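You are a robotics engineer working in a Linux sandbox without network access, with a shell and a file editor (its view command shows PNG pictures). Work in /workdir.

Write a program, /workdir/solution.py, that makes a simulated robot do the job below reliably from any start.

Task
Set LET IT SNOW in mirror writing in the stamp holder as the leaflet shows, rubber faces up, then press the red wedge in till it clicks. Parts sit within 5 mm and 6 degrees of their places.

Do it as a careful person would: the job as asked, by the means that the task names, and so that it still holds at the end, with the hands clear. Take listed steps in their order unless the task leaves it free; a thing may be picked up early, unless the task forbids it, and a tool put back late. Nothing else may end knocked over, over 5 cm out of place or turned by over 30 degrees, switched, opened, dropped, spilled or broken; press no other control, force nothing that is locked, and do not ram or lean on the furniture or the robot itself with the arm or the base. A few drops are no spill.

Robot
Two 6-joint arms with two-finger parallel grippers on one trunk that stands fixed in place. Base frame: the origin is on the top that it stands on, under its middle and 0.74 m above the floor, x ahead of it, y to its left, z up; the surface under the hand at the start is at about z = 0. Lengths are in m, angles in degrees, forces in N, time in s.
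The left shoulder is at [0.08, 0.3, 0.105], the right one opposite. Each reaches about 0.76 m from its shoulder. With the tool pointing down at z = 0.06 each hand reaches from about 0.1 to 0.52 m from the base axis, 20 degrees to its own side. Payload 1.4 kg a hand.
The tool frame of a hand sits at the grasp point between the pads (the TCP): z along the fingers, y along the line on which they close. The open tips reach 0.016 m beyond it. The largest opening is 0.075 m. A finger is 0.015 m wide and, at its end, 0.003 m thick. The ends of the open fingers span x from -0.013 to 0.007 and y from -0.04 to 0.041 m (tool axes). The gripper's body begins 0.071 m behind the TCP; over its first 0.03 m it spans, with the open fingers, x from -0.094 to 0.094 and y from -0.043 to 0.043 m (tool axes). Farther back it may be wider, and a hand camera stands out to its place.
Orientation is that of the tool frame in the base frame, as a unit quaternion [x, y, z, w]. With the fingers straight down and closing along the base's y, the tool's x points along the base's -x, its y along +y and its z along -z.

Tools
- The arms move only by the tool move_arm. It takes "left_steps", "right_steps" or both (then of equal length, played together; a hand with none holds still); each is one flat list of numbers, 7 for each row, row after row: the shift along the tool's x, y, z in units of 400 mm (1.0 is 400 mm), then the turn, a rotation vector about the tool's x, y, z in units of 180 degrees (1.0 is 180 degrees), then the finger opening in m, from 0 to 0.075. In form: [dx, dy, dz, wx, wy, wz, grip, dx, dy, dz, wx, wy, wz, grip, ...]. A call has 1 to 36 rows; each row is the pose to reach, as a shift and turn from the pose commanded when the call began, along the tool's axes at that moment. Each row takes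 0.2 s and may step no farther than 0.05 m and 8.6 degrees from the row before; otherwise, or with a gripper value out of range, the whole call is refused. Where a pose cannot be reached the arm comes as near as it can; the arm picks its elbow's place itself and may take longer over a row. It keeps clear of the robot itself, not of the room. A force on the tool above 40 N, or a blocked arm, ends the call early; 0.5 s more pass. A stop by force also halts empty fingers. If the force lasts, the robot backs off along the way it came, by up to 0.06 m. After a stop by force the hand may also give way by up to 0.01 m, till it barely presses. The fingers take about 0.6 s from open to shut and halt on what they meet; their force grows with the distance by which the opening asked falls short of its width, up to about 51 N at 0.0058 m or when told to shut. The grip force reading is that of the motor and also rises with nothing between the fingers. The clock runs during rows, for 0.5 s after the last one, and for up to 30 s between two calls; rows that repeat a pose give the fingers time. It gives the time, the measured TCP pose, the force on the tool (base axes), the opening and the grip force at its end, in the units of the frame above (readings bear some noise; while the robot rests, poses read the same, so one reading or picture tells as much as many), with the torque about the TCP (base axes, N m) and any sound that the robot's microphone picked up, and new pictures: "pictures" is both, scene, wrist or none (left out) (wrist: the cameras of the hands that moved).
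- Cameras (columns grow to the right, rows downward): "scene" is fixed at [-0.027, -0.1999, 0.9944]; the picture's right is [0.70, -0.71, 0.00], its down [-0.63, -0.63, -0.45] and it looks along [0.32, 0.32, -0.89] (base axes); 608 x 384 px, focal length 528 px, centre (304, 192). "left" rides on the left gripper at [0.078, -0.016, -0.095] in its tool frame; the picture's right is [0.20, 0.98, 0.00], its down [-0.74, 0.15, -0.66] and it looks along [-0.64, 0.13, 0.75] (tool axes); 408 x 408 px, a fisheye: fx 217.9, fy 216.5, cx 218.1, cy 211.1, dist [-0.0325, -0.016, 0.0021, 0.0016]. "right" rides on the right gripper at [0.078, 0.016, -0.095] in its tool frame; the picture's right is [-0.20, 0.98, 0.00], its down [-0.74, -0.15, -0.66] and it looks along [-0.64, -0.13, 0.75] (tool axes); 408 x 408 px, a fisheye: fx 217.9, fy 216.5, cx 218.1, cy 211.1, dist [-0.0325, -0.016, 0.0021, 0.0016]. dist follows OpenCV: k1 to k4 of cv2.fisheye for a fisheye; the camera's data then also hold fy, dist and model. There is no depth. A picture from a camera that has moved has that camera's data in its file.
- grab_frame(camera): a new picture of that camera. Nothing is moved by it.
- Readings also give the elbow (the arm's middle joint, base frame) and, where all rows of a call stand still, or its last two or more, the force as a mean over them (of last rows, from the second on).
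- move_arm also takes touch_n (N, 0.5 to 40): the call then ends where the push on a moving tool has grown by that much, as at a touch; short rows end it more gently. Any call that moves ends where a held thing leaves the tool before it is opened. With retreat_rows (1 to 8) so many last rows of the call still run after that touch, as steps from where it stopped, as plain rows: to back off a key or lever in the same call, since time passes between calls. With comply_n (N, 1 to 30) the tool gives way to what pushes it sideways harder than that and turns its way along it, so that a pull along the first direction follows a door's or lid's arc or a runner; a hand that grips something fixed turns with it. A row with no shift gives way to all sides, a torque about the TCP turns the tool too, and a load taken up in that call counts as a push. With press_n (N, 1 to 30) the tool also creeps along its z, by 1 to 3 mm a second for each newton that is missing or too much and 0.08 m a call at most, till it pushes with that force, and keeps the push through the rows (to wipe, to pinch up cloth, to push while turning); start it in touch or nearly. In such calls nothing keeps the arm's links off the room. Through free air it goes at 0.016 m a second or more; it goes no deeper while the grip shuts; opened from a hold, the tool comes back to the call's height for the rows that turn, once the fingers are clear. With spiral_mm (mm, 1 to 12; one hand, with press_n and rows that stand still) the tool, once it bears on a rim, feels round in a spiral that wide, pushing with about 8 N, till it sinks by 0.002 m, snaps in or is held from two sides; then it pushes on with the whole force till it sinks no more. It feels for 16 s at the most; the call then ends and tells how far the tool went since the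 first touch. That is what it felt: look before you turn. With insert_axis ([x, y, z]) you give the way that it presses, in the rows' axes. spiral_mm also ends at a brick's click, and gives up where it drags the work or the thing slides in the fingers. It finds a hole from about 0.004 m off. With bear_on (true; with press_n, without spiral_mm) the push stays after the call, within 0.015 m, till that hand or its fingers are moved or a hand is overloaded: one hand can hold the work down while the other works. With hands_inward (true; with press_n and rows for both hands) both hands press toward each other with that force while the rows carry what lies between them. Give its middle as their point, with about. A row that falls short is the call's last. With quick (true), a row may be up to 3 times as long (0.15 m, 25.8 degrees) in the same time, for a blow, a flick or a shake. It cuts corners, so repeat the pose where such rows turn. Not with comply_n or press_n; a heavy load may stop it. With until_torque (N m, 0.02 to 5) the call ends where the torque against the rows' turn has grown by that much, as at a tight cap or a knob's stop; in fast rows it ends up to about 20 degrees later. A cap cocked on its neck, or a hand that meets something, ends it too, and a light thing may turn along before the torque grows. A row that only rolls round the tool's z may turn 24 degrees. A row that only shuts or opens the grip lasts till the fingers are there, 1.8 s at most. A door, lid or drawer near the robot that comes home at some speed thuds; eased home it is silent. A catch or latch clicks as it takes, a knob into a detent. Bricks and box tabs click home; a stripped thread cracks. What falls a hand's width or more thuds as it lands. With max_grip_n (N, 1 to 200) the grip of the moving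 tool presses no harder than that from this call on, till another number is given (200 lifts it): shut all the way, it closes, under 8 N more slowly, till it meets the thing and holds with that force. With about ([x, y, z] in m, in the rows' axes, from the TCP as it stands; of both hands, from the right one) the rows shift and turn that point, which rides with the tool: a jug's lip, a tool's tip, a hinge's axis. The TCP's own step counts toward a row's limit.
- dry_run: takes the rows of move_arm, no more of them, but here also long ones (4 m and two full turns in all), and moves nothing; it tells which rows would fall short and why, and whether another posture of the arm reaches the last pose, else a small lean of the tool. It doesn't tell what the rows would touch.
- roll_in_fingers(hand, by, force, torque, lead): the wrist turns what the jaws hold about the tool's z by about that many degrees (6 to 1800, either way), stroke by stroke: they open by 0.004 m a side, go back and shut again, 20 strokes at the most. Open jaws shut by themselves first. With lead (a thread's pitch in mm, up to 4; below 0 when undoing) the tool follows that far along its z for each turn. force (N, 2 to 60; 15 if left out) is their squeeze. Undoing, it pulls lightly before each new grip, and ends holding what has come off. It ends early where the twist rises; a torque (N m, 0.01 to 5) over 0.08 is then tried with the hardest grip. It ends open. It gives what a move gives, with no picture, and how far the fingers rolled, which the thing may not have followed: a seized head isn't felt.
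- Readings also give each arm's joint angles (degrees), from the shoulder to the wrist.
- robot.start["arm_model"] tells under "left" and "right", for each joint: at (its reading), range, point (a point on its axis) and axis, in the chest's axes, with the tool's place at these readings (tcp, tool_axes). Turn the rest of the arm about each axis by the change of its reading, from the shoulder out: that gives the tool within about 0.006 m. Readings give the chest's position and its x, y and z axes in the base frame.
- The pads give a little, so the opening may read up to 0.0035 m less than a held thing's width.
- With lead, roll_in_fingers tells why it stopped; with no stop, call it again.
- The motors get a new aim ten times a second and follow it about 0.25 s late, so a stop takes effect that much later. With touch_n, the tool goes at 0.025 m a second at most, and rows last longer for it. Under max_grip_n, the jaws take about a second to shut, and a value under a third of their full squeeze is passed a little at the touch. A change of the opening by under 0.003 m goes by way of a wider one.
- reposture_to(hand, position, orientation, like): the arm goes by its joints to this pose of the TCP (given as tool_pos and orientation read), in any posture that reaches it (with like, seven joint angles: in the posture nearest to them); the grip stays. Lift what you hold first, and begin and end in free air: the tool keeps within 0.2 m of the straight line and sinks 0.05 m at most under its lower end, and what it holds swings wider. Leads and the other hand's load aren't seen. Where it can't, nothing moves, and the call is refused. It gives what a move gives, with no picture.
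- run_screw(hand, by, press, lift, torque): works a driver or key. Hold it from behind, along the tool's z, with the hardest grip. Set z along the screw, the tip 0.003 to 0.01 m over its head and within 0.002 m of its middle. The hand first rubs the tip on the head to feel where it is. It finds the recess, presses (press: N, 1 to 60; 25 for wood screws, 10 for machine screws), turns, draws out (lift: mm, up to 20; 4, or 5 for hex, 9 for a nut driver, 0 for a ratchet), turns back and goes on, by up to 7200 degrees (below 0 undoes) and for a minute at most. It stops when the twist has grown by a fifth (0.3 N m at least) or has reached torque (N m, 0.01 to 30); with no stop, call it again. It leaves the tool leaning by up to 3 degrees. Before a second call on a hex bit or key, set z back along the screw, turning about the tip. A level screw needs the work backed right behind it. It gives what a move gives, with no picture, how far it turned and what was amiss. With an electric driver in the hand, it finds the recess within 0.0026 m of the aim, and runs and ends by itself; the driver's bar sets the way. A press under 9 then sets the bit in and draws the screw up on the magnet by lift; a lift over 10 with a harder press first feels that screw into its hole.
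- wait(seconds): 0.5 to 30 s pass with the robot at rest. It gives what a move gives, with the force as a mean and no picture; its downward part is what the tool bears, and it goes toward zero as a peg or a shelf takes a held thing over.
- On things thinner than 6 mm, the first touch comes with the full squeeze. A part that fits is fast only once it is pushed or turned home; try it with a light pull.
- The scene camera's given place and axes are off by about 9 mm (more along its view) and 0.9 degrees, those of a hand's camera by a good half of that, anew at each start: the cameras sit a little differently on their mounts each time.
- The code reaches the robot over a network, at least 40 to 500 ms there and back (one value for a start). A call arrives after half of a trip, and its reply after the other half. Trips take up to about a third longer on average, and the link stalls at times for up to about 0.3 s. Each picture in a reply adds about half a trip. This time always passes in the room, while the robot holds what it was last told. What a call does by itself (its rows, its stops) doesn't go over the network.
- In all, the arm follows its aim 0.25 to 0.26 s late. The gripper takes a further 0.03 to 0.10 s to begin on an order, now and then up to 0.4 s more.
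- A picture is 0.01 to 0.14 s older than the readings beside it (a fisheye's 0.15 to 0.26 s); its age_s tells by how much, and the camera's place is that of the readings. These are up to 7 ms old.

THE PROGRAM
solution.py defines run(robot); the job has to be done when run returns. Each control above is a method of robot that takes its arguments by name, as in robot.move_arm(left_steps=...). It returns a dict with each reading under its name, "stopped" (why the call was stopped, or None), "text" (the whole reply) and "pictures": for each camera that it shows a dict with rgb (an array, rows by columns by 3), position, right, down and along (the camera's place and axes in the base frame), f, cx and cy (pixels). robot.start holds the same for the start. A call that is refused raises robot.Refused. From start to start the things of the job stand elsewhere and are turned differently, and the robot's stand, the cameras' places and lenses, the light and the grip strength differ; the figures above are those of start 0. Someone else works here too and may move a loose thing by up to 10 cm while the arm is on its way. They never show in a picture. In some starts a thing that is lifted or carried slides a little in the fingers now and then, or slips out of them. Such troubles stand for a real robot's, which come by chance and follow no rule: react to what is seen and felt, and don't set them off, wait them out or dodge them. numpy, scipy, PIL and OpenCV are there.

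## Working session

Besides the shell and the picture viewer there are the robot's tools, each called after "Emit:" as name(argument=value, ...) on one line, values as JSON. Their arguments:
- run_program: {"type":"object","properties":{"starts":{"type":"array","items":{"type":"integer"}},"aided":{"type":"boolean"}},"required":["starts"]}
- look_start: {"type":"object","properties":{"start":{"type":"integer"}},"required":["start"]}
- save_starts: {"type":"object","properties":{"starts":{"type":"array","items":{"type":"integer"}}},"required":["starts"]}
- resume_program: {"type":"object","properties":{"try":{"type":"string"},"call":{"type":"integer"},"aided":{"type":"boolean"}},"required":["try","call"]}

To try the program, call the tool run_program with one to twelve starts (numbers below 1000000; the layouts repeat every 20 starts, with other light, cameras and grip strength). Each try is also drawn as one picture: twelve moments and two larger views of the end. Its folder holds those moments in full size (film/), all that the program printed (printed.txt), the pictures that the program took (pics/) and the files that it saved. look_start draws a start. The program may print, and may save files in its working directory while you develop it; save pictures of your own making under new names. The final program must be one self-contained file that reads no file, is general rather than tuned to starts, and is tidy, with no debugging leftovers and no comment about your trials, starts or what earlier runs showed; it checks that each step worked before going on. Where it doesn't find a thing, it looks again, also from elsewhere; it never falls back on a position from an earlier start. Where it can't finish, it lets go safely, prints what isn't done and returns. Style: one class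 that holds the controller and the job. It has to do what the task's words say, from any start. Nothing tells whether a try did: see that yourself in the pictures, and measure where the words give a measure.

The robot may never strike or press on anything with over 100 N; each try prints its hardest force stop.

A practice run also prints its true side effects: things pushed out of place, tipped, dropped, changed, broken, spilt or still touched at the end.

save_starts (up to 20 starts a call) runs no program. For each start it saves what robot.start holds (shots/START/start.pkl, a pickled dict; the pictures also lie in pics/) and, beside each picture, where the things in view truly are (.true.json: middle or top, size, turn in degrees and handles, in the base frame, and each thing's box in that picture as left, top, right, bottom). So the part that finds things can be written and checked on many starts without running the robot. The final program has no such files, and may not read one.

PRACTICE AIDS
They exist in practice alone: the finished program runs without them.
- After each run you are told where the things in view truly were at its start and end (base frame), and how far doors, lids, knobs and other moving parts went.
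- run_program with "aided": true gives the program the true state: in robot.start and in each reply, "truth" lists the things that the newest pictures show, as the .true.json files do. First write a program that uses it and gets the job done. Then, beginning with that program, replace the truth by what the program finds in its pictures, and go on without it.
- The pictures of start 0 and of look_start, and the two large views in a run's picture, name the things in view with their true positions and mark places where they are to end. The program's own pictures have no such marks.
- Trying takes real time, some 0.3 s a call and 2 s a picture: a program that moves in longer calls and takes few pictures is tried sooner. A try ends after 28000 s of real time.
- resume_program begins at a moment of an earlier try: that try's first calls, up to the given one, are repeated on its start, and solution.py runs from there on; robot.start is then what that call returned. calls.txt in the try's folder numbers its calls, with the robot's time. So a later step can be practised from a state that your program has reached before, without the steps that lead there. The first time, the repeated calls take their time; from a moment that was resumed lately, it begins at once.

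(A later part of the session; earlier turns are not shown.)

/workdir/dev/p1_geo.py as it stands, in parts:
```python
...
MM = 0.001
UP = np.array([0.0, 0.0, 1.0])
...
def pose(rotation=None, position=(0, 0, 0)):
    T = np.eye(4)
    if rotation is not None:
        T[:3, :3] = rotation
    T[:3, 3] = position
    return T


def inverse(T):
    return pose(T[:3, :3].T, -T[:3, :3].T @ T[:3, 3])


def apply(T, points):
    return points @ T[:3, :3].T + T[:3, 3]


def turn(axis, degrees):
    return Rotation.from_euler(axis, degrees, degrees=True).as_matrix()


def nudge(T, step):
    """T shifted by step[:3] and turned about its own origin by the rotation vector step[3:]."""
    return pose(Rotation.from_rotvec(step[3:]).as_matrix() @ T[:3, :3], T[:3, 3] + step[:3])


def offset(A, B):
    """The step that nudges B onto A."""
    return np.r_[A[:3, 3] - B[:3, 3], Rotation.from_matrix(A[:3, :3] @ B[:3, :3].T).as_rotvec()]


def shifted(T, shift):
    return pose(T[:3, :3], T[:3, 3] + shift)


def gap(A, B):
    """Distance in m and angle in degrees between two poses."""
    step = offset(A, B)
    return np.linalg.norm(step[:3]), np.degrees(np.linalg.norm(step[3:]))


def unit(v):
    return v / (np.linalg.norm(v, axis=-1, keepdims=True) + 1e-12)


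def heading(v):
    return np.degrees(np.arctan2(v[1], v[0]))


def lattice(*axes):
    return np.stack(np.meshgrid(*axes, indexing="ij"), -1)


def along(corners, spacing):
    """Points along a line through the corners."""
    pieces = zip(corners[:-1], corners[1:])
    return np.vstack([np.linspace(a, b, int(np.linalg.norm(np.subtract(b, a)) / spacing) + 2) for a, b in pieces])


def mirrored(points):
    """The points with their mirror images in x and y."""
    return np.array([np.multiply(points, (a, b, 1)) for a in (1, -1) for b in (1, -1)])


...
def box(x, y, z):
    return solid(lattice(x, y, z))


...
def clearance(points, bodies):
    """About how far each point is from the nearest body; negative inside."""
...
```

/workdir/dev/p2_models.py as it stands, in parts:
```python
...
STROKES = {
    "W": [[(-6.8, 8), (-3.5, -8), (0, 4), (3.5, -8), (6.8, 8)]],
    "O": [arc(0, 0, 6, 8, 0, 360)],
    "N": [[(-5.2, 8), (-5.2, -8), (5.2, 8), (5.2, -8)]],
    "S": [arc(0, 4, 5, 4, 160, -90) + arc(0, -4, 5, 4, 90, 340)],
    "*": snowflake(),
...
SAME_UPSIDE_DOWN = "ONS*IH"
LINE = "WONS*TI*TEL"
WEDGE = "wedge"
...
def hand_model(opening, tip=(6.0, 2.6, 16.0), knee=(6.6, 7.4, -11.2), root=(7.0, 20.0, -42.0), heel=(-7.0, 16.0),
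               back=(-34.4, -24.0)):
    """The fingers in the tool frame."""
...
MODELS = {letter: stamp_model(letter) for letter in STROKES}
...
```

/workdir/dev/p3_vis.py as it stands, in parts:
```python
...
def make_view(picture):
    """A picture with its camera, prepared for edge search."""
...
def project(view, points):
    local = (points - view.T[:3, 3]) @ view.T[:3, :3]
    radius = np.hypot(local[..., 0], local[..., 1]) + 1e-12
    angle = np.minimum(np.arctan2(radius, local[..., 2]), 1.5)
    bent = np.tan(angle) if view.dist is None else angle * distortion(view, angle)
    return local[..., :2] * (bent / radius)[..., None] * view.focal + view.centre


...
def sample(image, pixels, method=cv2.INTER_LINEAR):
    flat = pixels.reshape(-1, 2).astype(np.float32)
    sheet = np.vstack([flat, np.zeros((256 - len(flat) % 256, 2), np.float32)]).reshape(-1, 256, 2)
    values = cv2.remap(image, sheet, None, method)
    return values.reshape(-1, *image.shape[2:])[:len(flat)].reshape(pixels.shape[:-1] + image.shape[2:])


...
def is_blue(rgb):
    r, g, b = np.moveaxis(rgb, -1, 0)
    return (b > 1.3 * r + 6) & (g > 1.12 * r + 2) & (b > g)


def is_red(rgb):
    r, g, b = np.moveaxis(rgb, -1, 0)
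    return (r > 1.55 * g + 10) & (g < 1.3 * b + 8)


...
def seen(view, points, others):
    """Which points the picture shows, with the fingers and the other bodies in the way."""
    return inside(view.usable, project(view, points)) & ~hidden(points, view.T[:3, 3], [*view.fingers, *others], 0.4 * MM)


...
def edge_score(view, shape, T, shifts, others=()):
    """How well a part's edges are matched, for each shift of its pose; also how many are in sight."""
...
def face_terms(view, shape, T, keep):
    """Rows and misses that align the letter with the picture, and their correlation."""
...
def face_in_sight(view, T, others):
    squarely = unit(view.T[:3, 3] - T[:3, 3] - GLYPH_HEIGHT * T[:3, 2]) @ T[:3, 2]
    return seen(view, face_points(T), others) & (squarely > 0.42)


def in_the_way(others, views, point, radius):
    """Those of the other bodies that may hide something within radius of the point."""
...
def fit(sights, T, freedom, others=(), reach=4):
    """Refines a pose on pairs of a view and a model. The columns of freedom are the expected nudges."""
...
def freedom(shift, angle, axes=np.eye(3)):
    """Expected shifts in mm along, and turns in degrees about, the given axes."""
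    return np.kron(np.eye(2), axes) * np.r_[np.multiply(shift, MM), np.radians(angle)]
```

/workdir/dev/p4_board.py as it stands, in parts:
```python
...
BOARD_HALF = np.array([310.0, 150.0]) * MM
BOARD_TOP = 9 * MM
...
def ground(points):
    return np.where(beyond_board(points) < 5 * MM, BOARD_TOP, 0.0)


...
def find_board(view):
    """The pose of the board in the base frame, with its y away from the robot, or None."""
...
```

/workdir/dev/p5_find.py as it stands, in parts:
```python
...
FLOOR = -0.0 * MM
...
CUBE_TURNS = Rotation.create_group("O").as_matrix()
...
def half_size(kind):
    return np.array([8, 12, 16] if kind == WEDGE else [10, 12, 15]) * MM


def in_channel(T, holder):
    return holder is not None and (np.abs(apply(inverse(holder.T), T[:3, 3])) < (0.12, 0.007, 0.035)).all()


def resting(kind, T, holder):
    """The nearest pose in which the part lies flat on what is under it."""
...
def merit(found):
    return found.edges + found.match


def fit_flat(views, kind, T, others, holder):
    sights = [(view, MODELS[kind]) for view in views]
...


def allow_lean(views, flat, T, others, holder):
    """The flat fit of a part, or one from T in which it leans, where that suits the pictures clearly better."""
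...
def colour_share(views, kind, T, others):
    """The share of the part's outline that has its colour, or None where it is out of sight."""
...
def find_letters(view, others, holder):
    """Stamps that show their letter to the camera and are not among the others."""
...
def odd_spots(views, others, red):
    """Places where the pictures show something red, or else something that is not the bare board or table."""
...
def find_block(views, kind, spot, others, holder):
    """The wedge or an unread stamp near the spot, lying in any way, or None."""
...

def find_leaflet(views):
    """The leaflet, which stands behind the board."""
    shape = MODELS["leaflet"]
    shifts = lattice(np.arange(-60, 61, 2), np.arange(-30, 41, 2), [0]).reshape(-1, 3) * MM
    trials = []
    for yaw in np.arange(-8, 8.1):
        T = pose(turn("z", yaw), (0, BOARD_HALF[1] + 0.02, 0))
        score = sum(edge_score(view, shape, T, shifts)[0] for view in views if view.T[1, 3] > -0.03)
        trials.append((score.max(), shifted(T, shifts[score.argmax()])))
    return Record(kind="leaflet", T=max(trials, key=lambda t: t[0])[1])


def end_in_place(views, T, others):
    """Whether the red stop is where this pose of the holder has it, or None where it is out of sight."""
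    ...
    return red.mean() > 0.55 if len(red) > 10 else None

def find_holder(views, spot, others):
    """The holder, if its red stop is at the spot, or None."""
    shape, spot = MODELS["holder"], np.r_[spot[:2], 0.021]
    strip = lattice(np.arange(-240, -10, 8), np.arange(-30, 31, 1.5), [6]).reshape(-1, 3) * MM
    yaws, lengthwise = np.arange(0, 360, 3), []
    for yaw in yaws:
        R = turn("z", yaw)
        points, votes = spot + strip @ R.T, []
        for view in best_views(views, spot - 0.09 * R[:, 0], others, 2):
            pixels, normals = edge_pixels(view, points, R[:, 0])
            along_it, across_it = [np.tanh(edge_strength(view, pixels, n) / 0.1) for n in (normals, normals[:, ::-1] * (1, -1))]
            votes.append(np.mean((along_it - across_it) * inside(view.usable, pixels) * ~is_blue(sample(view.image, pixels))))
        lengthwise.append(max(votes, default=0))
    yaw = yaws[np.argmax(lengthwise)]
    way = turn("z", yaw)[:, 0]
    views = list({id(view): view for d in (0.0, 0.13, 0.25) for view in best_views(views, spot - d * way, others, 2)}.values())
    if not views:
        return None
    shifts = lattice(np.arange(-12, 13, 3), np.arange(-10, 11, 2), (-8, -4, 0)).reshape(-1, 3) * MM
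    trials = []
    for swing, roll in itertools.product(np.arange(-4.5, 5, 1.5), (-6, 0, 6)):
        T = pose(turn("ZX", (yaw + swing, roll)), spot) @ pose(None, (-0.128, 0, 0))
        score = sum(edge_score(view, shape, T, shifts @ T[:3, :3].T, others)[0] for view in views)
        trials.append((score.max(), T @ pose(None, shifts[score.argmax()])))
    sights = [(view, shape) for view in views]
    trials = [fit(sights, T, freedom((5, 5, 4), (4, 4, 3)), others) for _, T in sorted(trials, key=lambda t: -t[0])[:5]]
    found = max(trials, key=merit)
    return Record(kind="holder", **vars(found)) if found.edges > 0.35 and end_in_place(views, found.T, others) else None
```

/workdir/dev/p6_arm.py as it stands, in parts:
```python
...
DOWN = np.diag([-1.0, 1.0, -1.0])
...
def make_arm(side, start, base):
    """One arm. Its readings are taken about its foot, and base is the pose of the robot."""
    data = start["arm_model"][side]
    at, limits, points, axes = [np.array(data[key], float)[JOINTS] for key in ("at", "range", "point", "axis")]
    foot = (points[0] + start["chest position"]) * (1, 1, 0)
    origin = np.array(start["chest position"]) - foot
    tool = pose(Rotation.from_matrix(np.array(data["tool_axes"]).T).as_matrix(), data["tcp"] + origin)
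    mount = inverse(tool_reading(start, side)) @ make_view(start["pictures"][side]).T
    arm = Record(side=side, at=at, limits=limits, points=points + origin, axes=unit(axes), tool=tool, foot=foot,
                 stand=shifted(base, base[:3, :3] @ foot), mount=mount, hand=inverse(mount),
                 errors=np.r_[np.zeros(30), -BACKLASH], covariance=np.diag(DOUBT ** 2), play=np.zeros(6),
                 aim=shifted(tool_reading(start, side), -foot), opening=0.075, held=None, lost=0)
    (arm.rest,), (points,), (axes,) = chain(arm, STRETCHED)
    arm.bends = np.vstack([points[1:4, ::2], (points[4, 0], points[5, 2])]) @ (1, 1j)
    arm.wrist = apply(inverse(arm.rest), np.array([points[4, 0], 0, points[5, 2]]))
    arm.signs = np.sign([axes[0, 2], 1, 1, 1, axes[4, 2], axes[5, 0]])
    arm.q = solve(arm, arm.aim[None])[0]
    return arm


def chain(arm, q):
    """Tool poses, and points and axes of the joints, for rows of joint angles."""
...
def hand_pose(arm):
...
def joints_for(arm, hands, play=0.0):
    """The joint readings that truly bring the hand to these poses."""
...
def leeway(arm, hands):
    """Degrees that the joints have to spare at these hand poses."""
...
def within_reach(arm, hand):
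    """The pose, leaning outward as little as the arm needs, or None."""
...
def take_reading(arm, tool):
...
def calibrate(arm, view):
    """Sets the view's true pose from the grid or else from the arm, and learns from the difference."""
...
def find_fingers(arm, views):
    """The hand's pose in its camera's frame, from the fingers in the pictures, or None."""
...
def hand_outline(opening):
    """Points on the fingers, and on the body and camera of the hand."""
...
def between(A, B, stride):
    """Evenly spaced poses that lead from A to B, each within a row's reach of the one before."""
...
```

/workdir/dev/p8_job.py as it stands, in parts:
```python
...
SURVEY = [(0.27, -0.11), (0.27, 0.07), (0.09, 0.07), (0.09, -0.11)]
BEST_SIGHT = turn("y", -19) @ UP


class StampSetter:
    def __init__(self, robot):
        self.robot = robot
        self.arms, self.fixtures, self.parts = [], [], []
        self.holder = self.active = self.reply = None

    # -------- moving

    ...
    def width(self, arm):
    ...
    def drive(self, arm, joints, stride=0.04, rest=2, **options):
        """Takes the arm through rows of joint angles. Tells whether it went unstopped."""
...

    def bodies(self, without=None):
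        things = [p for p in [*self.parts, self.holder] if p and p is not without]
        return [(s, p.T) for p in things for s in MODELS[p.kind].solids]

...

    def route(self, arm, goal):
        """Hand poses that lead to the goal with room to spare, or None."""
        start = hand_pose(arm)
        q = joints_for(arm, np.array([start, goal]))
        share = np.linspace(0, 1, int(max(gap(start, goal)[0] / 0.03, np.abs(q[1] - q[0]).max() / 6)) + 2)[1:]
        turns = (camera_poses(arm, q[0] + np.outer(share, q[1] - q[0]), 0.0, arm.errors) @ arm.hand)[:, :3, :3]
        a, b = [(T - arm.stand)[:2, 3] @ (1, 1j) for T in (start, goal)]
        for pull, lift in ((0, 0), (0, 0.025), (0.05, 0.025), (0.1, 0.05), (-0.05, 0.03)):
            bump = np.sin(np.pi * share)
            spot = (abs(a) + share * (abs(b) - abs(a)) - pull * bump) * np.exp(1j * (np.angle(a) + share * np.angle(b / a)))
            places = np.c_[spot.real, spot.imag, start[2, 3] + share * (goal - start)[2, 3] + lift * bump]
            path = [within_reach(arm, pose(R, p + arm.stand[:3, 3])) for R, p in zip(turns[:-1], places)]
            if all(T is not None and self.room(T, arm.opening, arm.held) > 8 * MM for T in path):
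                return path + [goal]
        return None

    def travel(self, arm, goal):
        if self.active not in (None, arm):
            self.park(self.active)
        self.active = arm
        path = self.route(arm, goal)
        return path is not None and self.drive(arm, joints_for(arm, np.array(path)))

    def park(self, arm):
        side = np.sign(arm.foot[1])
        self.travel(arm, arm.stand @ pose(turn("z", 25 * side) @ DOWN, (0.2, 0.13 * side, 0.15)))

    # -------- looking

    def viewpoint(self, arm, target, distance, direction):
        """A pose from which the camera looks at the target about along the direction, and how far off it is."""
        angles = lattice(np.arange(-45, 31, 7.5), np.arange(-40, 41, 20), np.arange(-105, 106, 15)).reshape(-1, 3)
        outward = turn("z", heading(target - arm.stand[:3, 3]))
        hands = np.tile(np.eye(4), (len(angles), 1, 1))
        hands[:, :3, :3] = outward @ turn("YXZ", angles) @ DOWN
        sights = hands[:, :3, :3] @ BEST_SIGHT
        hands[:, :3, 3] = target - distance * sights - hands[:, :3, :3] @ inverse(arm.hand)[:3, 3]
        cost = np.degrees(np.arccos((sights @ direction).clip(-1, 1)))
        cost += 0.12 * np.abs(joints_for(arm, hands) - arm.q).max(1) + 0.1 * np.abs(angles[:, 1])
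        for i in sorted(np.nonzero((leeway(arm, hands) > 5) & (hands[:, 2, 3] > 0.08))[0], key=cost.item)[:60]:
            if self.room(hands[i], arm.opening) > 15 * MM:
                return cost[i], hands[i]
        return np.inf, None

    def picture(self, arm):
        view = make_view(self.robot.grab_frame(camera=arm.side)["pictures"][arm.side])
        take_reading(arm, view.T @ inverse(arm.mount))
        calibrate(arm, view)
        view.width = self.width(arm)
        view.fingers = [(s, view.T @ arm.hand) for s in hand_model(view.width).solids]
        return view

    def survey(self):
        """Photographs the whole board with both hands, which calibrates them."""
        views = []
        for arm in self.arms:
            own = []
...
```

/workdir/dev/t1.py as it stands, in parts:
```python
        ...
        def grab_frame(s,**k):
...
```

View /workdir/v/a.png

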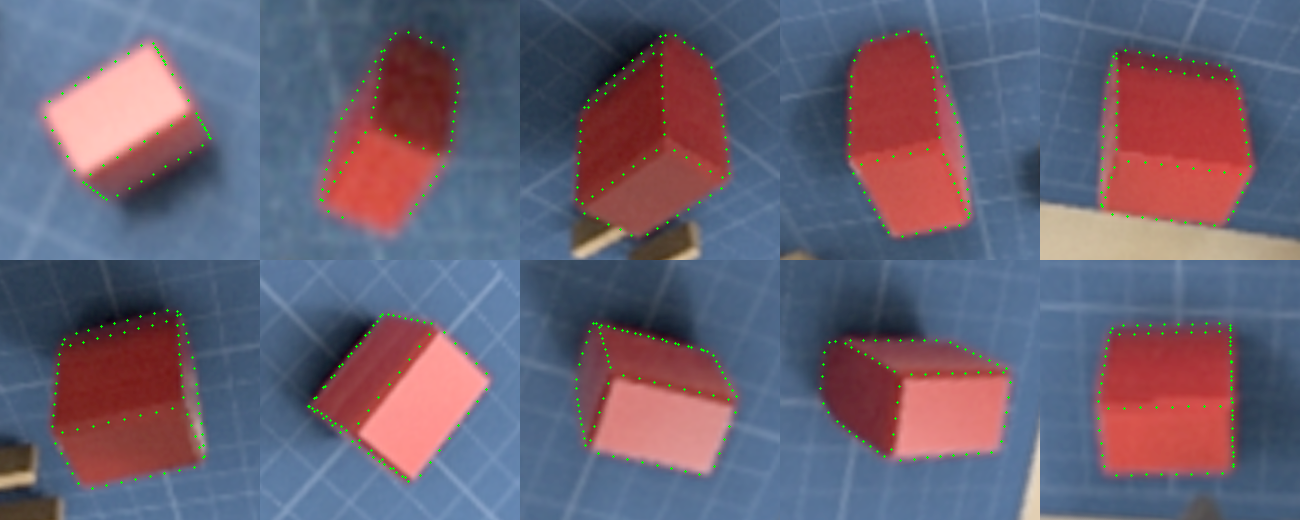

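```bash
cd /workdir/dev; python - <<'E'
s=open('p3_vis.py').read()
s=s.replace("return (r > 1.55 * g + 10) & (g < 1.3 * b + 8)","return (r > 1.3 * g + 8) & (g - b < 0.35 * (r - g))")
open('p3_vis.py','w').write(s)
s=open('p5_find.py').read()
s=s.replace('''def find_leaflet(views):''','''def pad_cue(views, T, others):
    """How much whiter a stamp is round its face than round its foot."""
    ring = along([(10, 12, 0), (-10, 12, 0), (-10, -12, 0), (10, -12, 0), (10, 12, 0)], 2) * MM
    whiteness = []
    for z in (11.8 * MM, -12.6 * MM):
        points, samples = apply(T, ring + z * UP), [0.7]
        for view in views:
            colour = sample(view.image, project(view, points)) + 10
            shown = seen(view, points, others) & (points[:, 2] > T[2, 3] + 9.5 * MM) & ~is_blue(colour)
            samples += list((colour[:, 2] / colour[:, 0])[shown])
        whiteness.append(np.mean(samples) if len(samples) > 5 else None)
    return 0.0 if None in whiteness else np.clip(whiteness[0] - whiteness[1], -0.15, 0.15)


def orient(views, block, others, holder):
    """The ways in which a block may lie, with the letter where it shows, the likeliest first."""
    kind = WEDGE if block.kind == WEDGE else None
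    leaning = gap(block.T, resting(block.kind, block.T, holder))[1] > 5
    others, trials = in_the_way(others, views, block.T[:3, 3], 0.03), []
    for R in CUBE_TURNS:
        T = block.T @ pose(R)
        found = fit_flat(views, kind, T, others, holder)
        found = allow_lean(views, found, T, others, holder) if leaning else found
        found.score = found.edges + (0 if kind else pad_cue(views, found.T, others))
        masks = [(view, face_in_sight(view, found.T, others)) for view in views if kind is None]
        readings = [(face_terms(view, MODELS[letter], found.T, mask)[2], letter)
                    for view, mask in masks if mask.mean() > 0.7 for letter in STROKES]
        if readings:
            match, letter = max(readings)
            read = fit([(view, MODELS[letter]) for view in views], found.T, freedom((1, 1, 1), (2, 2, 2)), others, 2)
            if match > 0.45 and read.match > 0.78:
                found = Record(kind=letter, T=found.T, edges=found.edges, score=found.score + read.match)
            else:
                found.score += max(match, 0) - 0.45
        trials.append(found)
    return sorted(trials, key=lambda found: -found.score)


def find_leaflet(views):''')
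s=s.replace('''    return Record(kind="holder", **vars(found)) if found.edges > 0.35 and end_in_place(views, found.T, others) else None
''','''    return levelled(found.T) if found.edges > 0.35 and end_in_place(views, found.T, others) else None


def levelled(T):
    """The holder's pose, laid flat on the board if it is all but that."""
    corners = apply(T, mirrored([0.135, 0.029, 0]))
    flat = pose(turn("z", heading(T[:, 0])), (*T[:2, 3], BOARD_TOP + 0.012))
    return flat if np.abs(corners[:, 2] - flat[2, 3]).max() < 1.7 * MM else T
''').replace('"""The holder, if its red stop is at the spot, or None."""','"""The pose of the holder, if its red stop is at the spot, or None."""')
open('p5_find.py','w').write(s)
E
cat > p7_plan.py <<'E'

# ---------------------------------------------------------------- planning

ORDER = [*LINE, WEDGE]
STOCK = [*LINE, "A", "H"]
INNER_END = 119.5 * MM
TIP = np.array([-0.5, 0, 16]) * MM
HALF_TURN = pose(turn("z", 180))
PITCHES = np.arange(-180, 180, 10)
LYING = [turn("x", 90), turn("x", -90), turn("y", 90), turn("y", -90), turn("x", 180)]


def slot_pose(n):
    """The n-th place of the line in the holder's frame."""
    x, _, z = half_size(ORDER[n])
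    return pose(None, (-INNER_END + 0.02 * n + x, 0, FLOOR + z))


def twins(part):
    """The poses in which the part looks just the same."""
    return [part.T, part.T @ HALF_TURN] if part.kind == WEDGE or part.kind in [*SAME_UPSIDE_DOWN] else [part.T]


def grasps_for(kind):
    """Ways to hold a part, as hand poses in its frame. Those that keep the fingers above the rails
    and off the stamp before it are fit for the holder."""
    size, grasps = half_size(kind), []
    blade = along([(6.6, 0, -11), (6, 0, 16), (-7, 0, 16), (-26, 0, -11)], 1) * MM - TIP
    for yaw, pitch in itertools.product((0, 90, 180, 270), PITCHES):
        R = turn("z", yaw) @ DOWN @ turn("y", pitch)
        across, upright, tip = yaw % 180 == 0, abs(pitch) <= 30, 3 * MM * UP
        if upright:
            outline = blade @ R.T
            tip = 5 * MM * R[:, 2] * (1, 1, 0) - (outline[:, 2].min() - 0.3 * MM) * UP
            overhang = -size[0] + 1.5 * MM - (outline + tip)[(outline + tip)[:, 2] < 13.5 * MM, 0].min()
            tip[0] += max(overhang, 0) * across
        elif abs(pitch) > 100:
            tip = np.zeros(3)
        grasps.append(Record(T=pose(R, tip - R @ TIP), width=2 * size[int(across)], for_holder=across and upright,
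                             cost=0.15 * (not across) + 25 * abs(tip[0] - 5 * MM * R[0, 2]) * upright))
    return grasps


def handling_costs(arms, grasps, places):
    """The cost of each arm and grasp at each place; infinite where the hand cannot get there."""
    hands = places @ np.array([g.T for g in grasps])[:, None]
    tilt = np.degrees(np.arccos(-hands[..., 2, 2].clip(-1, 1)))
    possible = (tilt < 58) & (np.abs(hands[..., 2, 1]) < 0.75) & (hands[..., 2, 0] < 0.68)
    costs = np.full((len(arms), *tilt.shape), np.inf)
    for arm, cost in zip(arms, costs):
        room = np.minimum(leeway(arm, hands[possible]) - 3, leeway(arm, pose(None, 0.02 * UP) @ hands[possible]) - 1)
        cost[possible] = np.where(room > 0, (tilt[possible] / 70) ** 2 + 0.25 * np.exp(-np.abs(room) / 4), np.inf)
    return (costs + np.array([g.cost for g in grasps])[:, None]).reshape(-1, len(places))


def cheapest_moves(take, give, final):
    """The cheapest moves from place 0 to one with a finite final cost: the total, and for each move
    the place and grasp of taking and the place and grasp of giving. A part may be set down leaning
    by one step of pitch, from which it rocks back."""
    rows = np.arange(len(take))
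    steps = rows - rows % len(PITCHES) + (rows + np.array([[0], [1], [-1]])) % len(PITCHES)
    lean = np.array([[0.0], [0.6], [0.6]])
    to_go, stages = final, []
    for stage in range(5):
        onward = give + to_go
        ending = onward.min(1)[steps] + lean
        if stage == 0:
            ending[1:] = np.inf
        direct = (give + final).min(1)
        ending[1:] += np.where(np.isfinite(direct[steps[1:]]) & (direct[steps[1:]] <= onward.min(1)[steps[1:]]), np.inf, 0)
        total = take + 1 + ending.min(0)[:, None]
        stages.append((total.argmin(0), steps[ending.argmin(0), rows], onward.argmin(1)))
        to_go = np.minimum(final, total.min(0))
    cost, moves, place = total[:, 0].min(), [], 0
    for taking, giving, arrival in reversed(stages):
        row = taking[place]
        moves.append((place, row, arrival[giving[row]], giving[row]))
        place = moves[-1][2]
        if np.isfinite(final[place]):
            break
    return cost, moves

E
python - <<'E'
s=open('p7_plan.py').read()
a=s.index('def cheapest_moves')
s=s[:a]+'''def cheapest_moves(take, give, final, may_lean):
    """The cheapest moves from place 0 to one with a finite final cost: the total, and for each move
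    the place and grasp of taking and the place and grasp of giving. Where it may lean, a part can
    be set down one step of pitch off, from which it rocks upright."""
    rows = np.arange(len(take))
    steps = rows - rows % len(PITCHES) + (rows + np.array([[0], [1], [-1]])) % len(PITCHES)
    to_go, stages = final, []
    for _ in range(5):
        level, leaning = give + to_go, give + np.where(may_lean, to_go + 0.6, np.inf)
        arrivals = np.array([level.argmin(1), *leaning.argmin(1)[steps[1:]]])
        endings = np.array([level.min(1), *leaning.min(1)[steps[1:]]])
        total = take + 1 + endings.min(0)[:, None]
        stages.append((total.argmin(0), steps[endings.argmin(0), rows], arrivals[endings.argmin(0), rows]))
        to_go = np.minimum(final, total.min(0))
    moves, place = [], 0
    for taking, giving, arrival in reversed(stages):
        row = taking[place]
        moves.append((place, row, arrival[row], giving[row]))
        place = arrival[row]
        if np.isfinite(final[place]):
            break
    return total[:, 0].min(), moves

'''
open('p7_plan.py','w').write(s)

s=open('p8_job.py').read()
s=s.replace('''BEST_SIGHT = turn("y", -19) @ UP
''','''SEARCH = [(x, y) for x in (-0.33, -0.2, -0.07, 0.07, 0.2, 0.33) for y in (-0.19, -0.04, 0.11)]
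SIGHTS = turn("XY", [(0, -19), (25, -12), (-25, -12)]) @ UP
TRAVEL_HEIGHT = 0.066
''')
s=s.replace('''        self.holder = self.active = self.reply = None
''','''        self.holder = self.active = self.reply = None
        self.pictures = 0
''')
a=s.index('    def bodies(self'); b=s.index('    def route(self')
s=s[:a]+'''    def grip(self, arm, opening):
        arm.opening = opening
        self.read(self.robot.move_arm(**{arm.side + "_steps": [0, 0, 0, 0, 0, 0, float(opening)] * 2}))

    def glide(self, arm, goal, stride=0.012):
        """Moves the hand in a straight line."""
        path = np.array(between(hand_pose(arm), goal, 0.015))
        return self.drive(arm, joints_for(arm, pose(None, arm.trim) @ path), stride, rest=1)

    def settle(self, arm, goal, tolerance, stride=0.012):
        """Glides to the goal and makes up what the soft joints fall short by, unless something is in the way."""
        for _ in range(4):
            if not self.glide(arm, goal, stride):
                return False
            miss = apply(goal, TIP) - apply(hand_pose(arm), TIP)
            if np.linalg.norm(miss) < tolerance or np.linalg.norm(arm.trim + miss) > 6 * MM:
                break
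            arm.trim = arm.trim + 0.8 * miss
        return np.linalg.norm(miss) < tolerance + 1.5 * MM

    def bodies(self, without=None):
        """Everything known in the room but one part."""
        things = [p for p in [*self.parts, self.holder] if p and p is not without]
        return self.fixtures + [(s, p.T) for p in things for s in MODELS[p.kind].solids]

    def room(self, hand, opening, without=None, held=None):
        """How near the hand, and the part that it holds, come to anything at this pose."""
        bodies = self.bodies(without) + GROUND
        fingers, body = [clearance(apply(hand, points), bodies).min() for points in hand_outline(opening)]
        load = clearance(apply(hand @ held.grasp, MODELS[held.kind].points), bodies).min() if held else np.inf
        return min(fingers, body - 1 * MM, load)

    def above(self, arm, hand):
        """The hand pose straight above, at which the fingers and their load pass over everything."""
        points = hand_outline(arm.opening)[0]
        if arm.held:
            points = np.vstack([points, apply(arm.held.grasp, MODELS[arm.held.kind].points * 1.1)])
        return within_reach(arm, shifted(hand, max(TRAVEL_HEIGHT - apply(hand, points)[:, 2].min(), 0) * UP))

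    def rise(self, arm):
        start = hand_pose(arm)
        top = self.above(arm, start)
        if top is None or gap(top, start)[0] < 5 * MM:
            return True
        path = [within_reach(arm, shifted(start, step[:3, 3] - start[:3, 3])) for step in between(start, top, 0.01)]
        return self.drive(arm, joints_for(arm, pose(None, arm.trim) @ [T for T in path if T is not None]), rest=0)

'''+s[b:]
s=s.replace("self.room(T, arm.opening, arm.held) > 8 * MM","self.room(T, arm.opening, held=arm.held) > needed")
s=s.replace('''        a, b = [(T - arm.stand)''','''        needed = min(8 * MM, *[self.room(T, arm.opening, held=arm.held) - 1 * MM for T in (start, goal)])
        a, b = [(T - arm.stand)''')
a=s.index('    def travel(self')
s=s[:a]+'''    def travel(self, arm, goal):
        """Takes the hand over the parts to the goal, with the other hand out of the way."""
        if self.active not in (None, arm):
            self.park(self.active)
        self.active = arm
        if goal is None or not self.rise(arm):
            return False
        arm.trim = np.zeros(3)
        arm.aim = nudge(arm.aim, 0.25 * offset(chain(arm, arm.q[None])[0][0], arm.aim))
        path = self.route(arm, goal)
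        if path is None and self.park(arm):
            self.active, path = arm, self.route(arm, goal)
        return path is not None and self.drive(arm, joints_for(arm, np.array(path)), rest=3)

    def park(self, arm):
        side = np.sign(arm.foot[1])
        self.rise(arm)
        path = self.route(arm, arm.stand @ pose(turn("z", 50 * side) @ DOWN, (0.15, 0.17 * side, 0.15)))
        self.active = None
        return path is not None and self.drive(arm, joints_for(arm, np.array(path)), rest=0)

    # -------- looking

    def viewpoint(self, arm, target, distance, direction):
        """A pose from which the camera looks at the target about along the direction, and how far off it is."""
        angles = lattice(np.arange(-45, 31, 7.5), np.arange(-40, 41, 20), np.arange(-105, 106, 15), range(3)).reshape(-1, 4)
        hands = np.tile(np.eye(4), (len(angles), 1, 1))
        hands[:, :3, :3] = turn("z", heading(target - arm.stand[:3, 3])) @ turn("YXZ", angles[:, :3]) @ DOWN
        sights = np.einsum("nij,nj->ni", hands[:, :3, :3], SIGHTS[angles[:, 3].astype(int)])
        hands[:, :3, 3] = target - distance * sights - hands[:, :3, :3] @ inverse(arm.hand)[:3, 3]
        cost = np.degrees(np.arccos((sights @ direction).clip(-1, 1))) + 12 * (angles[:, 3] > 0)
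        cost += 0.1 * np.abs(joints_for(arm, hands) - arm.q).max(1) + 0.1 * np.abs(angles[:, 1])
        usable = (leeway(arm, hands) > 5) & (hands[:, 2, 3] > TRAVEL_HEIGHT + 0.016)
        for i in sorted(np.nonzero(usable)[0], key=cost.item)[:80]:
            if self.room(hands[i], arm.opening) > 15 * MM:
                return cost[i], hands[i]
        return np.inf, None

    def picture(self, arm):
        view = make_view(self.robot.grab_frame(camera=arm.side)["pictures"][arm.side])
        take_reading(arm, view.T @ inverse(arm.mount))
        calibrate(arm, view)
        self.pictures += 1
        view.number, view.width = self.pictures, self.width(arm)
        view.fingers = [(s, view.T @ arm.hand) for s in hand_model(view.width).solids]
        return view

    def look_at(self, target, distance=0.19, direction=-UP):
        """A picture of the target by the hand that is best placed for it, or None."""
        options = [(*self.viewpoint(arm, target, distance, direction), arm) for arm in self.arms]
        _, goal, arm = min(options, key=lambda option: option[0] + 8 * (option[2] is not self.active))
        arm.opening = 0.075
        return self.observe(arm) if self.travel(arm, goal) else None

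    def observe(self, arm):
        """Takes a picture and brings all that it shows up to date."""
        view = self.picture(arm)
        if arm.held:
            self.follow_load(arm, view)
        if self.holder:
            self.follow_holder(view)
        for part in list(self.parts):
            self.follow(part, view)
        if len(self.parts) + bool(arm.held) <= len(STOCK) or any(part.kind is None for part in self.parts):
            self.add_letters(view)
        return view

    def follow_load(self, arm, view):
        """Measures how the part sits in the fingers."""
        part, hand = arm.held, view.T @ arm.hand
        sights, play = [(view, MODELS[part.kind])], freedom((3, 0.2, 2), (0.4, 5, 0.4), hand[:3, :3])
        found = fit(sights, hand @ part.grasp, play)
        if not self.confirms(part, found, view, []):
            shifts = lattice(np.arange(-12, 13, 1.5), [0], np.arange(-8, 15, 1.5)).reshape(-1, 3) * MM @ hand[:3, :3].T
            trials = []
            for pitch in range(-40, 41, 8):
                T = nudge(hand @ part.grasp, np.r_[0, 0, 0, np.radians(pitch) * hand[:3, 1]])
                trials.append(fit(sights, shifted(T, shifts[edge_score(view, sights[0][1], T, shifts)[0].argmax()]), play))
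            found = max(trials, key=merit)
        part.sure = self.confirms(part, found, view, [])
        if part.sure:
            part.grasp = inverse(hand) @ found.T
        view.fingers += [(box((-12, 12), (-13, 13), (-16, 16)), hand @ part.grasp)]

    def follow_holder(self, view):
        """Keeps track of the holder and what is in it; it counts as lost where it is not seen in its place."""
        old, sights, others = self.holder.T, [(view, MODELS["holder"])], self.bodies(self.holder)
        local = apply(inverse(old), view.T[:3, 3])
        if np.hypot(max(abs(local[0]) - 0.1, 0), local[1]) > 0.14:
            return
        found = fit(sights, old, freedom((2, 3, 0.02), (0.02, 0.01, 1), old[:3, :3]), others)
        if found.count < 90:
            return
        if found.edges < 0.5 or old[2, 2] < 1:
            free = fit(sights, old, freedom((2, 3, 0.5), (0.7, 0.2, 1), old[:3, :3]), others)
            found = free if free.edges > found.edges + 0.04 else found
        if found.edges < 0.3 or end_in_place([view], found.T, others) is False:
            self.parts = [part for part in self.parts if not in_channel(part.T, self.holder)]
            self.holder = None
            return
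        for part in self.parts:
            if in_channel(part.T, self.holder):
                part.T = found.T @ inverse(old) @ part.T
        self.holder.T, self.holder.seen = found.T, view.number

    def confirms(self, part, found, view, others):
        if found.match:
            return found.match > 0.75 and merit(found) > 1.1
        return found.edges > 0.3 and (colour_share([view], part.kind, found.T, others) or 0) > 0.75

    def follow(self, part, view):
        """Updates a part that the picture shows well, and forgets it if it has gone."""
        if np.linalg.norm(view.T[:3, 3] - part.T[:3, 3]) > 0.22:
            return
        others = in_the_way(self.bodies(part), [view], part.T[:3, 3], 0.03)
        shown = seen(view, apply(part.T, MODELS[part.kind].points), []).mean()
        face = part.kind in STROKES and face_in_sight(view, part.T, others).mean() > 0.8
        if not face and (shown < 0.9 or part.kind in STROKES and part.T[2, 2] > 0.9):
            return
        found = allow_lean([view], fit_flat([view], part.kind, part.T, others, self.holder), part.T, others, self.holder)
        if self.confirms(part, found, view, others):
            part.T, part.seen = found.T, view.number
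        elif face or found.count > 25:
            self.parts.remove(part)

    def add(self, found, view):
        """Notes a part; one that was known in its place, or is now one too many, has moved."""
        self.parts = [part for part in self.parts if gap(part.T, found.T)[0] > 0.014]
        alike = [part for part in self.parts if part.kind == found.kind]
        if found.kind and len(alike) >= [*STOCK, WEDGE].count(found.kind):
            self.parts.remove(min(alike, key=lambda part: (in_channel(part.T, self.holder), part.seen)))
        self.parts.append(Record(kind=found.kind, T=found.T, seen=view.number, examined=False, number=view.number))
        return self.parts[-1]

    def add_letters(self, view):
        read = [(s, part.T) for part in self.parts if part.kind for s in MODELS[part.kind].solids]
        frame = [(s, self.holder.T) for s in MODELS["holder"].solids] if self.holder else []
        for found in find_letters(view, self.fixtures + frame + read, self.holder):
            self.add(found, view)

    def add_holder(self, views):
        for spot in odd_spots(views, self.bodies(), red=True):
            T = find_holder(views, spot, self.bodies())
            if T is not None:
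                self.holder = Record(kind="holder", T=T, seen=0)
                return

    def add_blocks(self, views, kind, count):
        """Notes the likeliest few of the wedge, or of stamps whose letters do not show."""
        others = self.bodies()
        spots = odd_spots(views, others, red=kind == WEDGE)[:25] if count > 0 else []
        blocks = [find_block(views, kind, spot, others, self.holder) for spot in spots]
        for found in sorted(filter(None, blocks), key=merit, reverse=True):
            if count > 0 and all(gap(part.T, found.T)[0] > 0.018 for part in self.parts):
                self.add(found, views[-1])
                count -= 1

    def take_stock(self, views):
        """Finds in the pictures whatever is missing."""
        if self.holder is None:
            self.add_holder(views)
        for view in views:
            if sum(part.kind in STROKES for part in self.parts) < len(STOCK):
                self.add_letters(view)
        self.add_blocks(views, WEDGE, 1 - sum(part.kind == WEDGE for part in self.parts))
        self.add_blocks(views, None, len(STOCK) - sum(part.kind != WEDGE for part in self.parts))

    def survey(self):
        """Photographs the whole board with both hands, which also calibrates them."""
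        views = []
        self.park(self.arms[1])
        for arm in self.arms:
            own = []
            for n, (x, y) in enumerate(SURVEY):
                arm.opening = 0.036 if n == 1 else 0.075
                self.travel(arm, self.viewpoint(arm, np.array([-np.sign(arm.foot[1]) * x, y, 0.02]), 0.2, -UP)[1])
                own.append(self.picture(arm))
            arm.hand = find_fingers(arm, own)
            for view in own:
                view.fingers = [(s, view.T @ arm.hand) for s in hand_model(view.width).solids]
            views += [view for view in own if view.located]
        self.fixtures[0] = (MODELS["leaflet"].solids[0], find_leaflet(views).T)
        self.take_stock(views)

    def search(self, near, found):
        """Looks from place to place, beginning near the given one, until found() holds."""
        views = []
        for spot in [near[:2], *sorted(SEARCH, key=lambda spot: np.linalg.norm(spot - near[:2]))]:
            view = self.look_at(np.r_[spot, 0.02], 0.2)
            if view:
                views = views[-2:] + [view]
                self.take_stock(views)
            if found():
                return True
        return False

    def examine(self, part):
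        """Looks at a block from its sides until it is clear which way it lies."""
        views, block = [], part
        self.parts.remove(part)
        obstacle = (MODELS[part.kind].solids[0], part.T)
        sides = [s * part.T[:3, k] for k in (2, 1, 0) for s in (1, -1) if abs(part.T[2, k]) < 0.7]
        for side in sides:
            self.fixtures.append(obstacle)
            view = self.look_at(part.T[:3, 3], 0.17, unit(-side - 1.15 * UP))
            self.fixtures.pop()
            if view is None:
                continue
            views.append(view)
            block = find_block(views, WEDGE if part.kind == WEDGE else None, part.T[:3, 3], self.bodies(), self.holder)
            if block is None:
                if len(views) > 1:
                    return
                continue
            block = orient(views, block, self.bodies(), self.holder)[0]
            if block.kind in STROKES:
                break
        if block and views:
            self.add(block, views[-1]).examined = True

    # -------- planning

    def free_spots(self, part):
        """A dozen or so places on the board, spread out, with nothing near them."""
        points = lattice(np.arange(-0.26, 0.27, 0.02), np.arange(-0.12, 0.11, 0.02), [0.018]).reshape(-1, 3)
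        room = clearance(points, self.bodies(part))
        spots = []
        for i in np.argsort(-room + 1e-3 * np.linalg.norm(points - part.T[:3, 3], axis=1)):
            if room[i] > 0.022 and all(np.linalg.norm(points[i] - spot) > 0.055 for spot in spots):
                spots.append(points[i])
        return spots[:20]

    def plan(self, part, slot):
        """The first move of the cheapest way to bring the part to a slot, or just upright onto the board."""
        for turns, slack in (([], 6), ([np.eye(3)], 6), ([np.eye(3), *LYING], 6), ([np.eye(3), *LYING], 3.5)):
            stops = [resting(part.kind, pose(turn("z", yaw) @ R, spot), None)
                     for spot in (self.free_spots(part) if turns else []) for R in turns for yaw in range(0, 360, 30)]
            plans = [self.plan_over(part, T, slot, stops, slack * MM) for T in twins(part)]
            if any(plans):
                return min(filter(None, plans), key=lambda move: move.cost)
        return None

    def plan_over(self, part, start, slot, stops, slack):
        grasps = grasps_for(part.kind)
        places = np.array([start, start if slot is None else self.holder.T @ slot_pose(slot), *stops])
        detour = np.linalg.norm(places[:, None, :3, 3] - places[:2, :3, 3], axis=2).sum(1)
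        take = handling_costs(self.arms, grasps, places)
        give = take + detour
        give[:, 0] = np.inf
        give[[slot is None or not g.for_holder for g in grasps] * len(self.arms), 1] = np.inf
        upright = (places[:, 2, 2] > 0.9) & (np.arange(len(places)) > 1)
        final = np.where(upright if slot is None else np.arange(len(places)) == 1, 0, np.inf)
        checked = set()
        for _ in range(400):
            cost, moves = cheapest_moves(take, give, final, upright | (np.arange(len(places)) > 1))
            if not np.isfinite(cost):
                return None
            fresh = {(row, place) for move in moves for place, row in (move[:2], move[2:])} - checked
            if not fresh:
                _, row, place, other = moves[0]
                grasp = grasps[row % len(grasps)]
                goal = places[place] @ grasps[other % len(grasps)].T @ inverse(grasp.T)
                return Record(cost=cost, arm=self.arms[row // len(grasps)], start=start, grasp=grasp, slack=slack,
                              goal=goal, slot=slot if place == 1 else None)
            for row, place in fresh:
                grasp = grasps[row % len(grasps)]
                hand, opening = places[place] @ grasp.T, grasp.width + 2 * slack
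                room = min(self.room(shifted(hand, z * UP), opening, part) for z in (0, 0.015))
                penalty = np.inf if room < 1.8 * MM else 0.2 * (room < 4 * MM) * (place != 1)
                for same in range(row % len(grasps), len(take), len(grasps)):
                    take[same, place] += penalty
                    give[same, place] += penalty
                    checked.add((same, place))
        return None

    # -------- handling

    def holding(self, arm):
        """Whether the part is still between the fingers; if not, it is given up as dropped."""
        if arm.held and self.width(arm) < arm.held.width - 5.5 * MM:
            self.last_seen, arm.held = hand_pose(arm)[:3, 3], None
        return arm.held is not None

    def pick(self, part, move):
        """Looks at the part from just above, grips it and lifts it."""
        arm, grasp = move.arm, move.grasp
        self.last_seen = part.T[:3, 3]
        arm.opening = grasp.width + 2 * move.slack
        if not self.travel(arm, self.above(arm, move.start @ grasp.T)):
            return False
        self.observe(arm)
        if not any(p is part for p in self.parts) or self.holder is None:
            return False
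        part.T = min(twins(part), key=lambda T: gap(T, move.start)[1])
        distance, angle = gap(part.T, move.start)
        goal = part.T @ grasp.T
        if distance > 6 * MM or angle > 12 or self.room(goal, arm.opening, part) < 0.5 * MM:
            return False
        if not (self.glide(arm, shifted(goal, 0.02 * UP)) and self.settle(arm, goal, 1.0 * MM)):
            self.rise(arm)
            return False
        part.grasp = inverse(hand_pose(arm)) @ part.T
        part.grasp = pose(grasp.T[:3, :3].T, part.grasp[:3, 3] * (1, 0, 1))
        self.grip(arm, grasp.width - 0.01)
        if not grasp.width - 5 * MM < self.width(arm) < grasp.width + 2 * MM:
            self.grip(arm, grasp.width + 2 * move.slack)
            self.rise(arm)
            return False
        self.parts = [p for p in self.parts if p is not part]
        arm.held, part.width, part.sure = part, grasp.width, False
        self.rise(arm)
        return self.holding(arm)

    def let_go(self, arm, slack):
        """Opens the fingers, draws back and looks at what was left."""
        part, arm.held = arm.held, None
        part.T = resting(part.kind, hand_pose(arm) @ part.grasp, self.holder)
        self.last_seen = part.T[:3, 3]
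        self.grip(arm, part.width + 2 * slack)
        self.parts.append(part)
        self.rise(arm)
        self.observe(arm)

    def put_down(self, arm, goal, slack):
        """Sets the held part down on the board."""
        part = arm.held
        if not self.travel(arm, self.above(arm, goal @ inverse(part.grasp))) or not self.holding(arm):
            return False
        planned = goal @ inverse(part.grasp)
        self.observe(arm)
        for hand in (goal @ inverse(part.grasp), planned):
            T = hand @ part.grasp
            hand = shifted(hand, (ground(T[:3, 3]) + np.abs(T[2, :3]) @ half_size(part.kind) - T[2, 3] + 0.5 * MM) * UP)
            spot_free = clearance(apply(T, MODELS[part.kind].points), self.bodies()).min() > 3 * MM
            if spot_free and leeway(arm, hand[None])[0] > 0 and self.room(hand, part.width + 2 * slack) > 0.5 * MM:
                self.glide(arm, shifted(hand, 0.015 * UP))
                self.settle(arm, hand, 1.5 * MM, stride=0.008)
                if self.holding(arm):
                    self.let_go(arm, slack)
                return True
        return False

    def seat_of(self, arm, slot):
        """Where the hand lowers the held part into the channel, and where it then slides it to."""
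        home = slot_pose(slot)
        before = self.occupant(slot - 1) if slot else None
        behind = (inverse(self.holder.T) @ before.T)[0, 3] - slot_pose(slot - 1)[0, 3] if before else 0.0
        if ORDER[slot] == WEDGE:
            entry = end = (behind + INNER_END - home[0, 3] - 8 * MM) / 2
        else:
            entry, end = behind + 4 * MM, np.clip(0, behind - 4 * MM, behind) - 0.7 * MM
        return [self.holder.T @ shifted(home, (x, 0, 0.5 * MM)) @ inverse(arm.held.grasp) for x in (entry, end)]

    def insert(self, arm, slot):
        """Lowers the held part into the channel and slides it up to the one before."""
        if not self.travel(arm, self.above(arm, self.seat_of(arm, slot)[0])) or not self.holding(arm):
            return False
        for height in (0.017, 0.015):
            self.observe(arm)
            if self.holder is None or not arm.held.sure:
                return False
            up, (entry, end) = self.holder.T[:3, 2], self.seat_of(arm, slot)
            if leeway(arm, np.array([entry, end])).min() < 0 or self.room(entry, arm.held.width + 0.01) < 0.3 * MM:
                return False
            if height > 0.016:
                self.glide(arm, within_reach(arm, shifted(entry, 0.035 * up)))
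            if not self.settle(arm, shifted(entry, height * up), 0.7 * MM) or not self.holding(arm):
                return False
        if not self.settle(arm, entry, 1.5 * MM, stride=0.005) or not self.holding(arm):
            return False
        self.glide(arm, end, stride=0.002)
        if self.holding(arm):
            self.let_go(arm, 5 * MM)
        return True

    # -------- the steps of the job

    def occupant(self, slot):
        """The part that sits properly in a slot, or None."""
        for part in self.parts:
            if part.kind == ORDER[slot]:
                for T in twins(part):
                    miss = np.abs(offset(inverse(self.holder.T) @ T, slot_pose(slot)))
                    if (miss[:3] < np.array([5, 2.5, 2.5]) * MM).all() and np.degrees(np.linalg.norm(miss[3:])) < 6:
                        return part
        return None

    def line(self):
        """The parts that are in their places, from the grey end on."""
        return list(itertools.takewhile(bool, map(self.occupant, range(len(ORDER))))) if self.holder else []

    def carry(self, part, slot):
        move = self.plan(part, slot)
        if move is None or not self.pick(part, move):
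            return False
        if move.slot is None:
            return self.put_down(move.arm, move.goal, move.slack)
        return self.insert(move.arm, slot)

    def step(self):
        line = self.line()
        slot = len(line)
        loose = [part for part in self.parts if not any(part is p for p in line)]
        wanted = [part for part in loose if part.kind == ORDER[slot]]
        unread = [part for part in loose if part.kind is None]
        if wanted:
            part = min(wanted, key=lambda p: gap(p.T, self.holder.T @ slot_pose(slot))[0] + (p.T[2, 2] < 0.9))
            if part.kind == WEDGE and part.T[2, 2] < 0.9 and not part.examined:
                return self.examine(part)
            return self.carry(part, slot)
        if unread:
            return self.carry(unread[0], None) if unread[0].examined else self.examine(unread[0])
        return self.search(self.last_seen, lambda: any(p.kind in (None, ORDER[slot]) for p in self.parts))

    def prepare(self):
        start = self.reply = self.robot.start
        base = inverse(find_board(make_view(start["pictures"]["scene"])))
        self.arms = [make_arm(side, start, base) for side in ("left", "right")]
        self.fixtures = [(MODELS["leaflet"].solids[0], pose(None, (0, BOARD_HALF[1] + 0.01, 0))),
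                         (box((206, 234), (-73, -47), (9, 19)), pose()),
                         (box((-55, 55), (-55, 55), (0, 45)), base), (box((-35, 35), (-35, 35), (0, 500)), base)]
        for arm in self.arms:
            self.fixtures += [(box((-45, 45), (-45, 45), (0, 130)), arm.stand), (box((-40, 40), (-104, 104), (0, 8)), arm.stand)]
        self.last_seen = np.zeros(3)
'''
s=s.replace("TRAVEL_HEIGHT = 0.066\n","TRAVEL_HEIGHT = 0.066\nGROUND = [(box((-900, 900), (-900, 900), (-50, 0)), pose()), (box((-310, 310), (-150, 150), (0, 9)), pose())]\n")
open('p8_job.py','w').write(s)
s=open('p6_arm.py').read()
s=s.replace("opening=0.075, held=None, lost=0)","trim=np.zeros(3), opening=0.075, held=None, lost=0)")
open('p6_arm.py','w').write(s)
E
grep -n "Record\b" p1_geo.py | head -2
```

```text
7:from types import SimpleNamespace as Record
88:    return Record(corners=corners, planes=planes, middle=middle,
```

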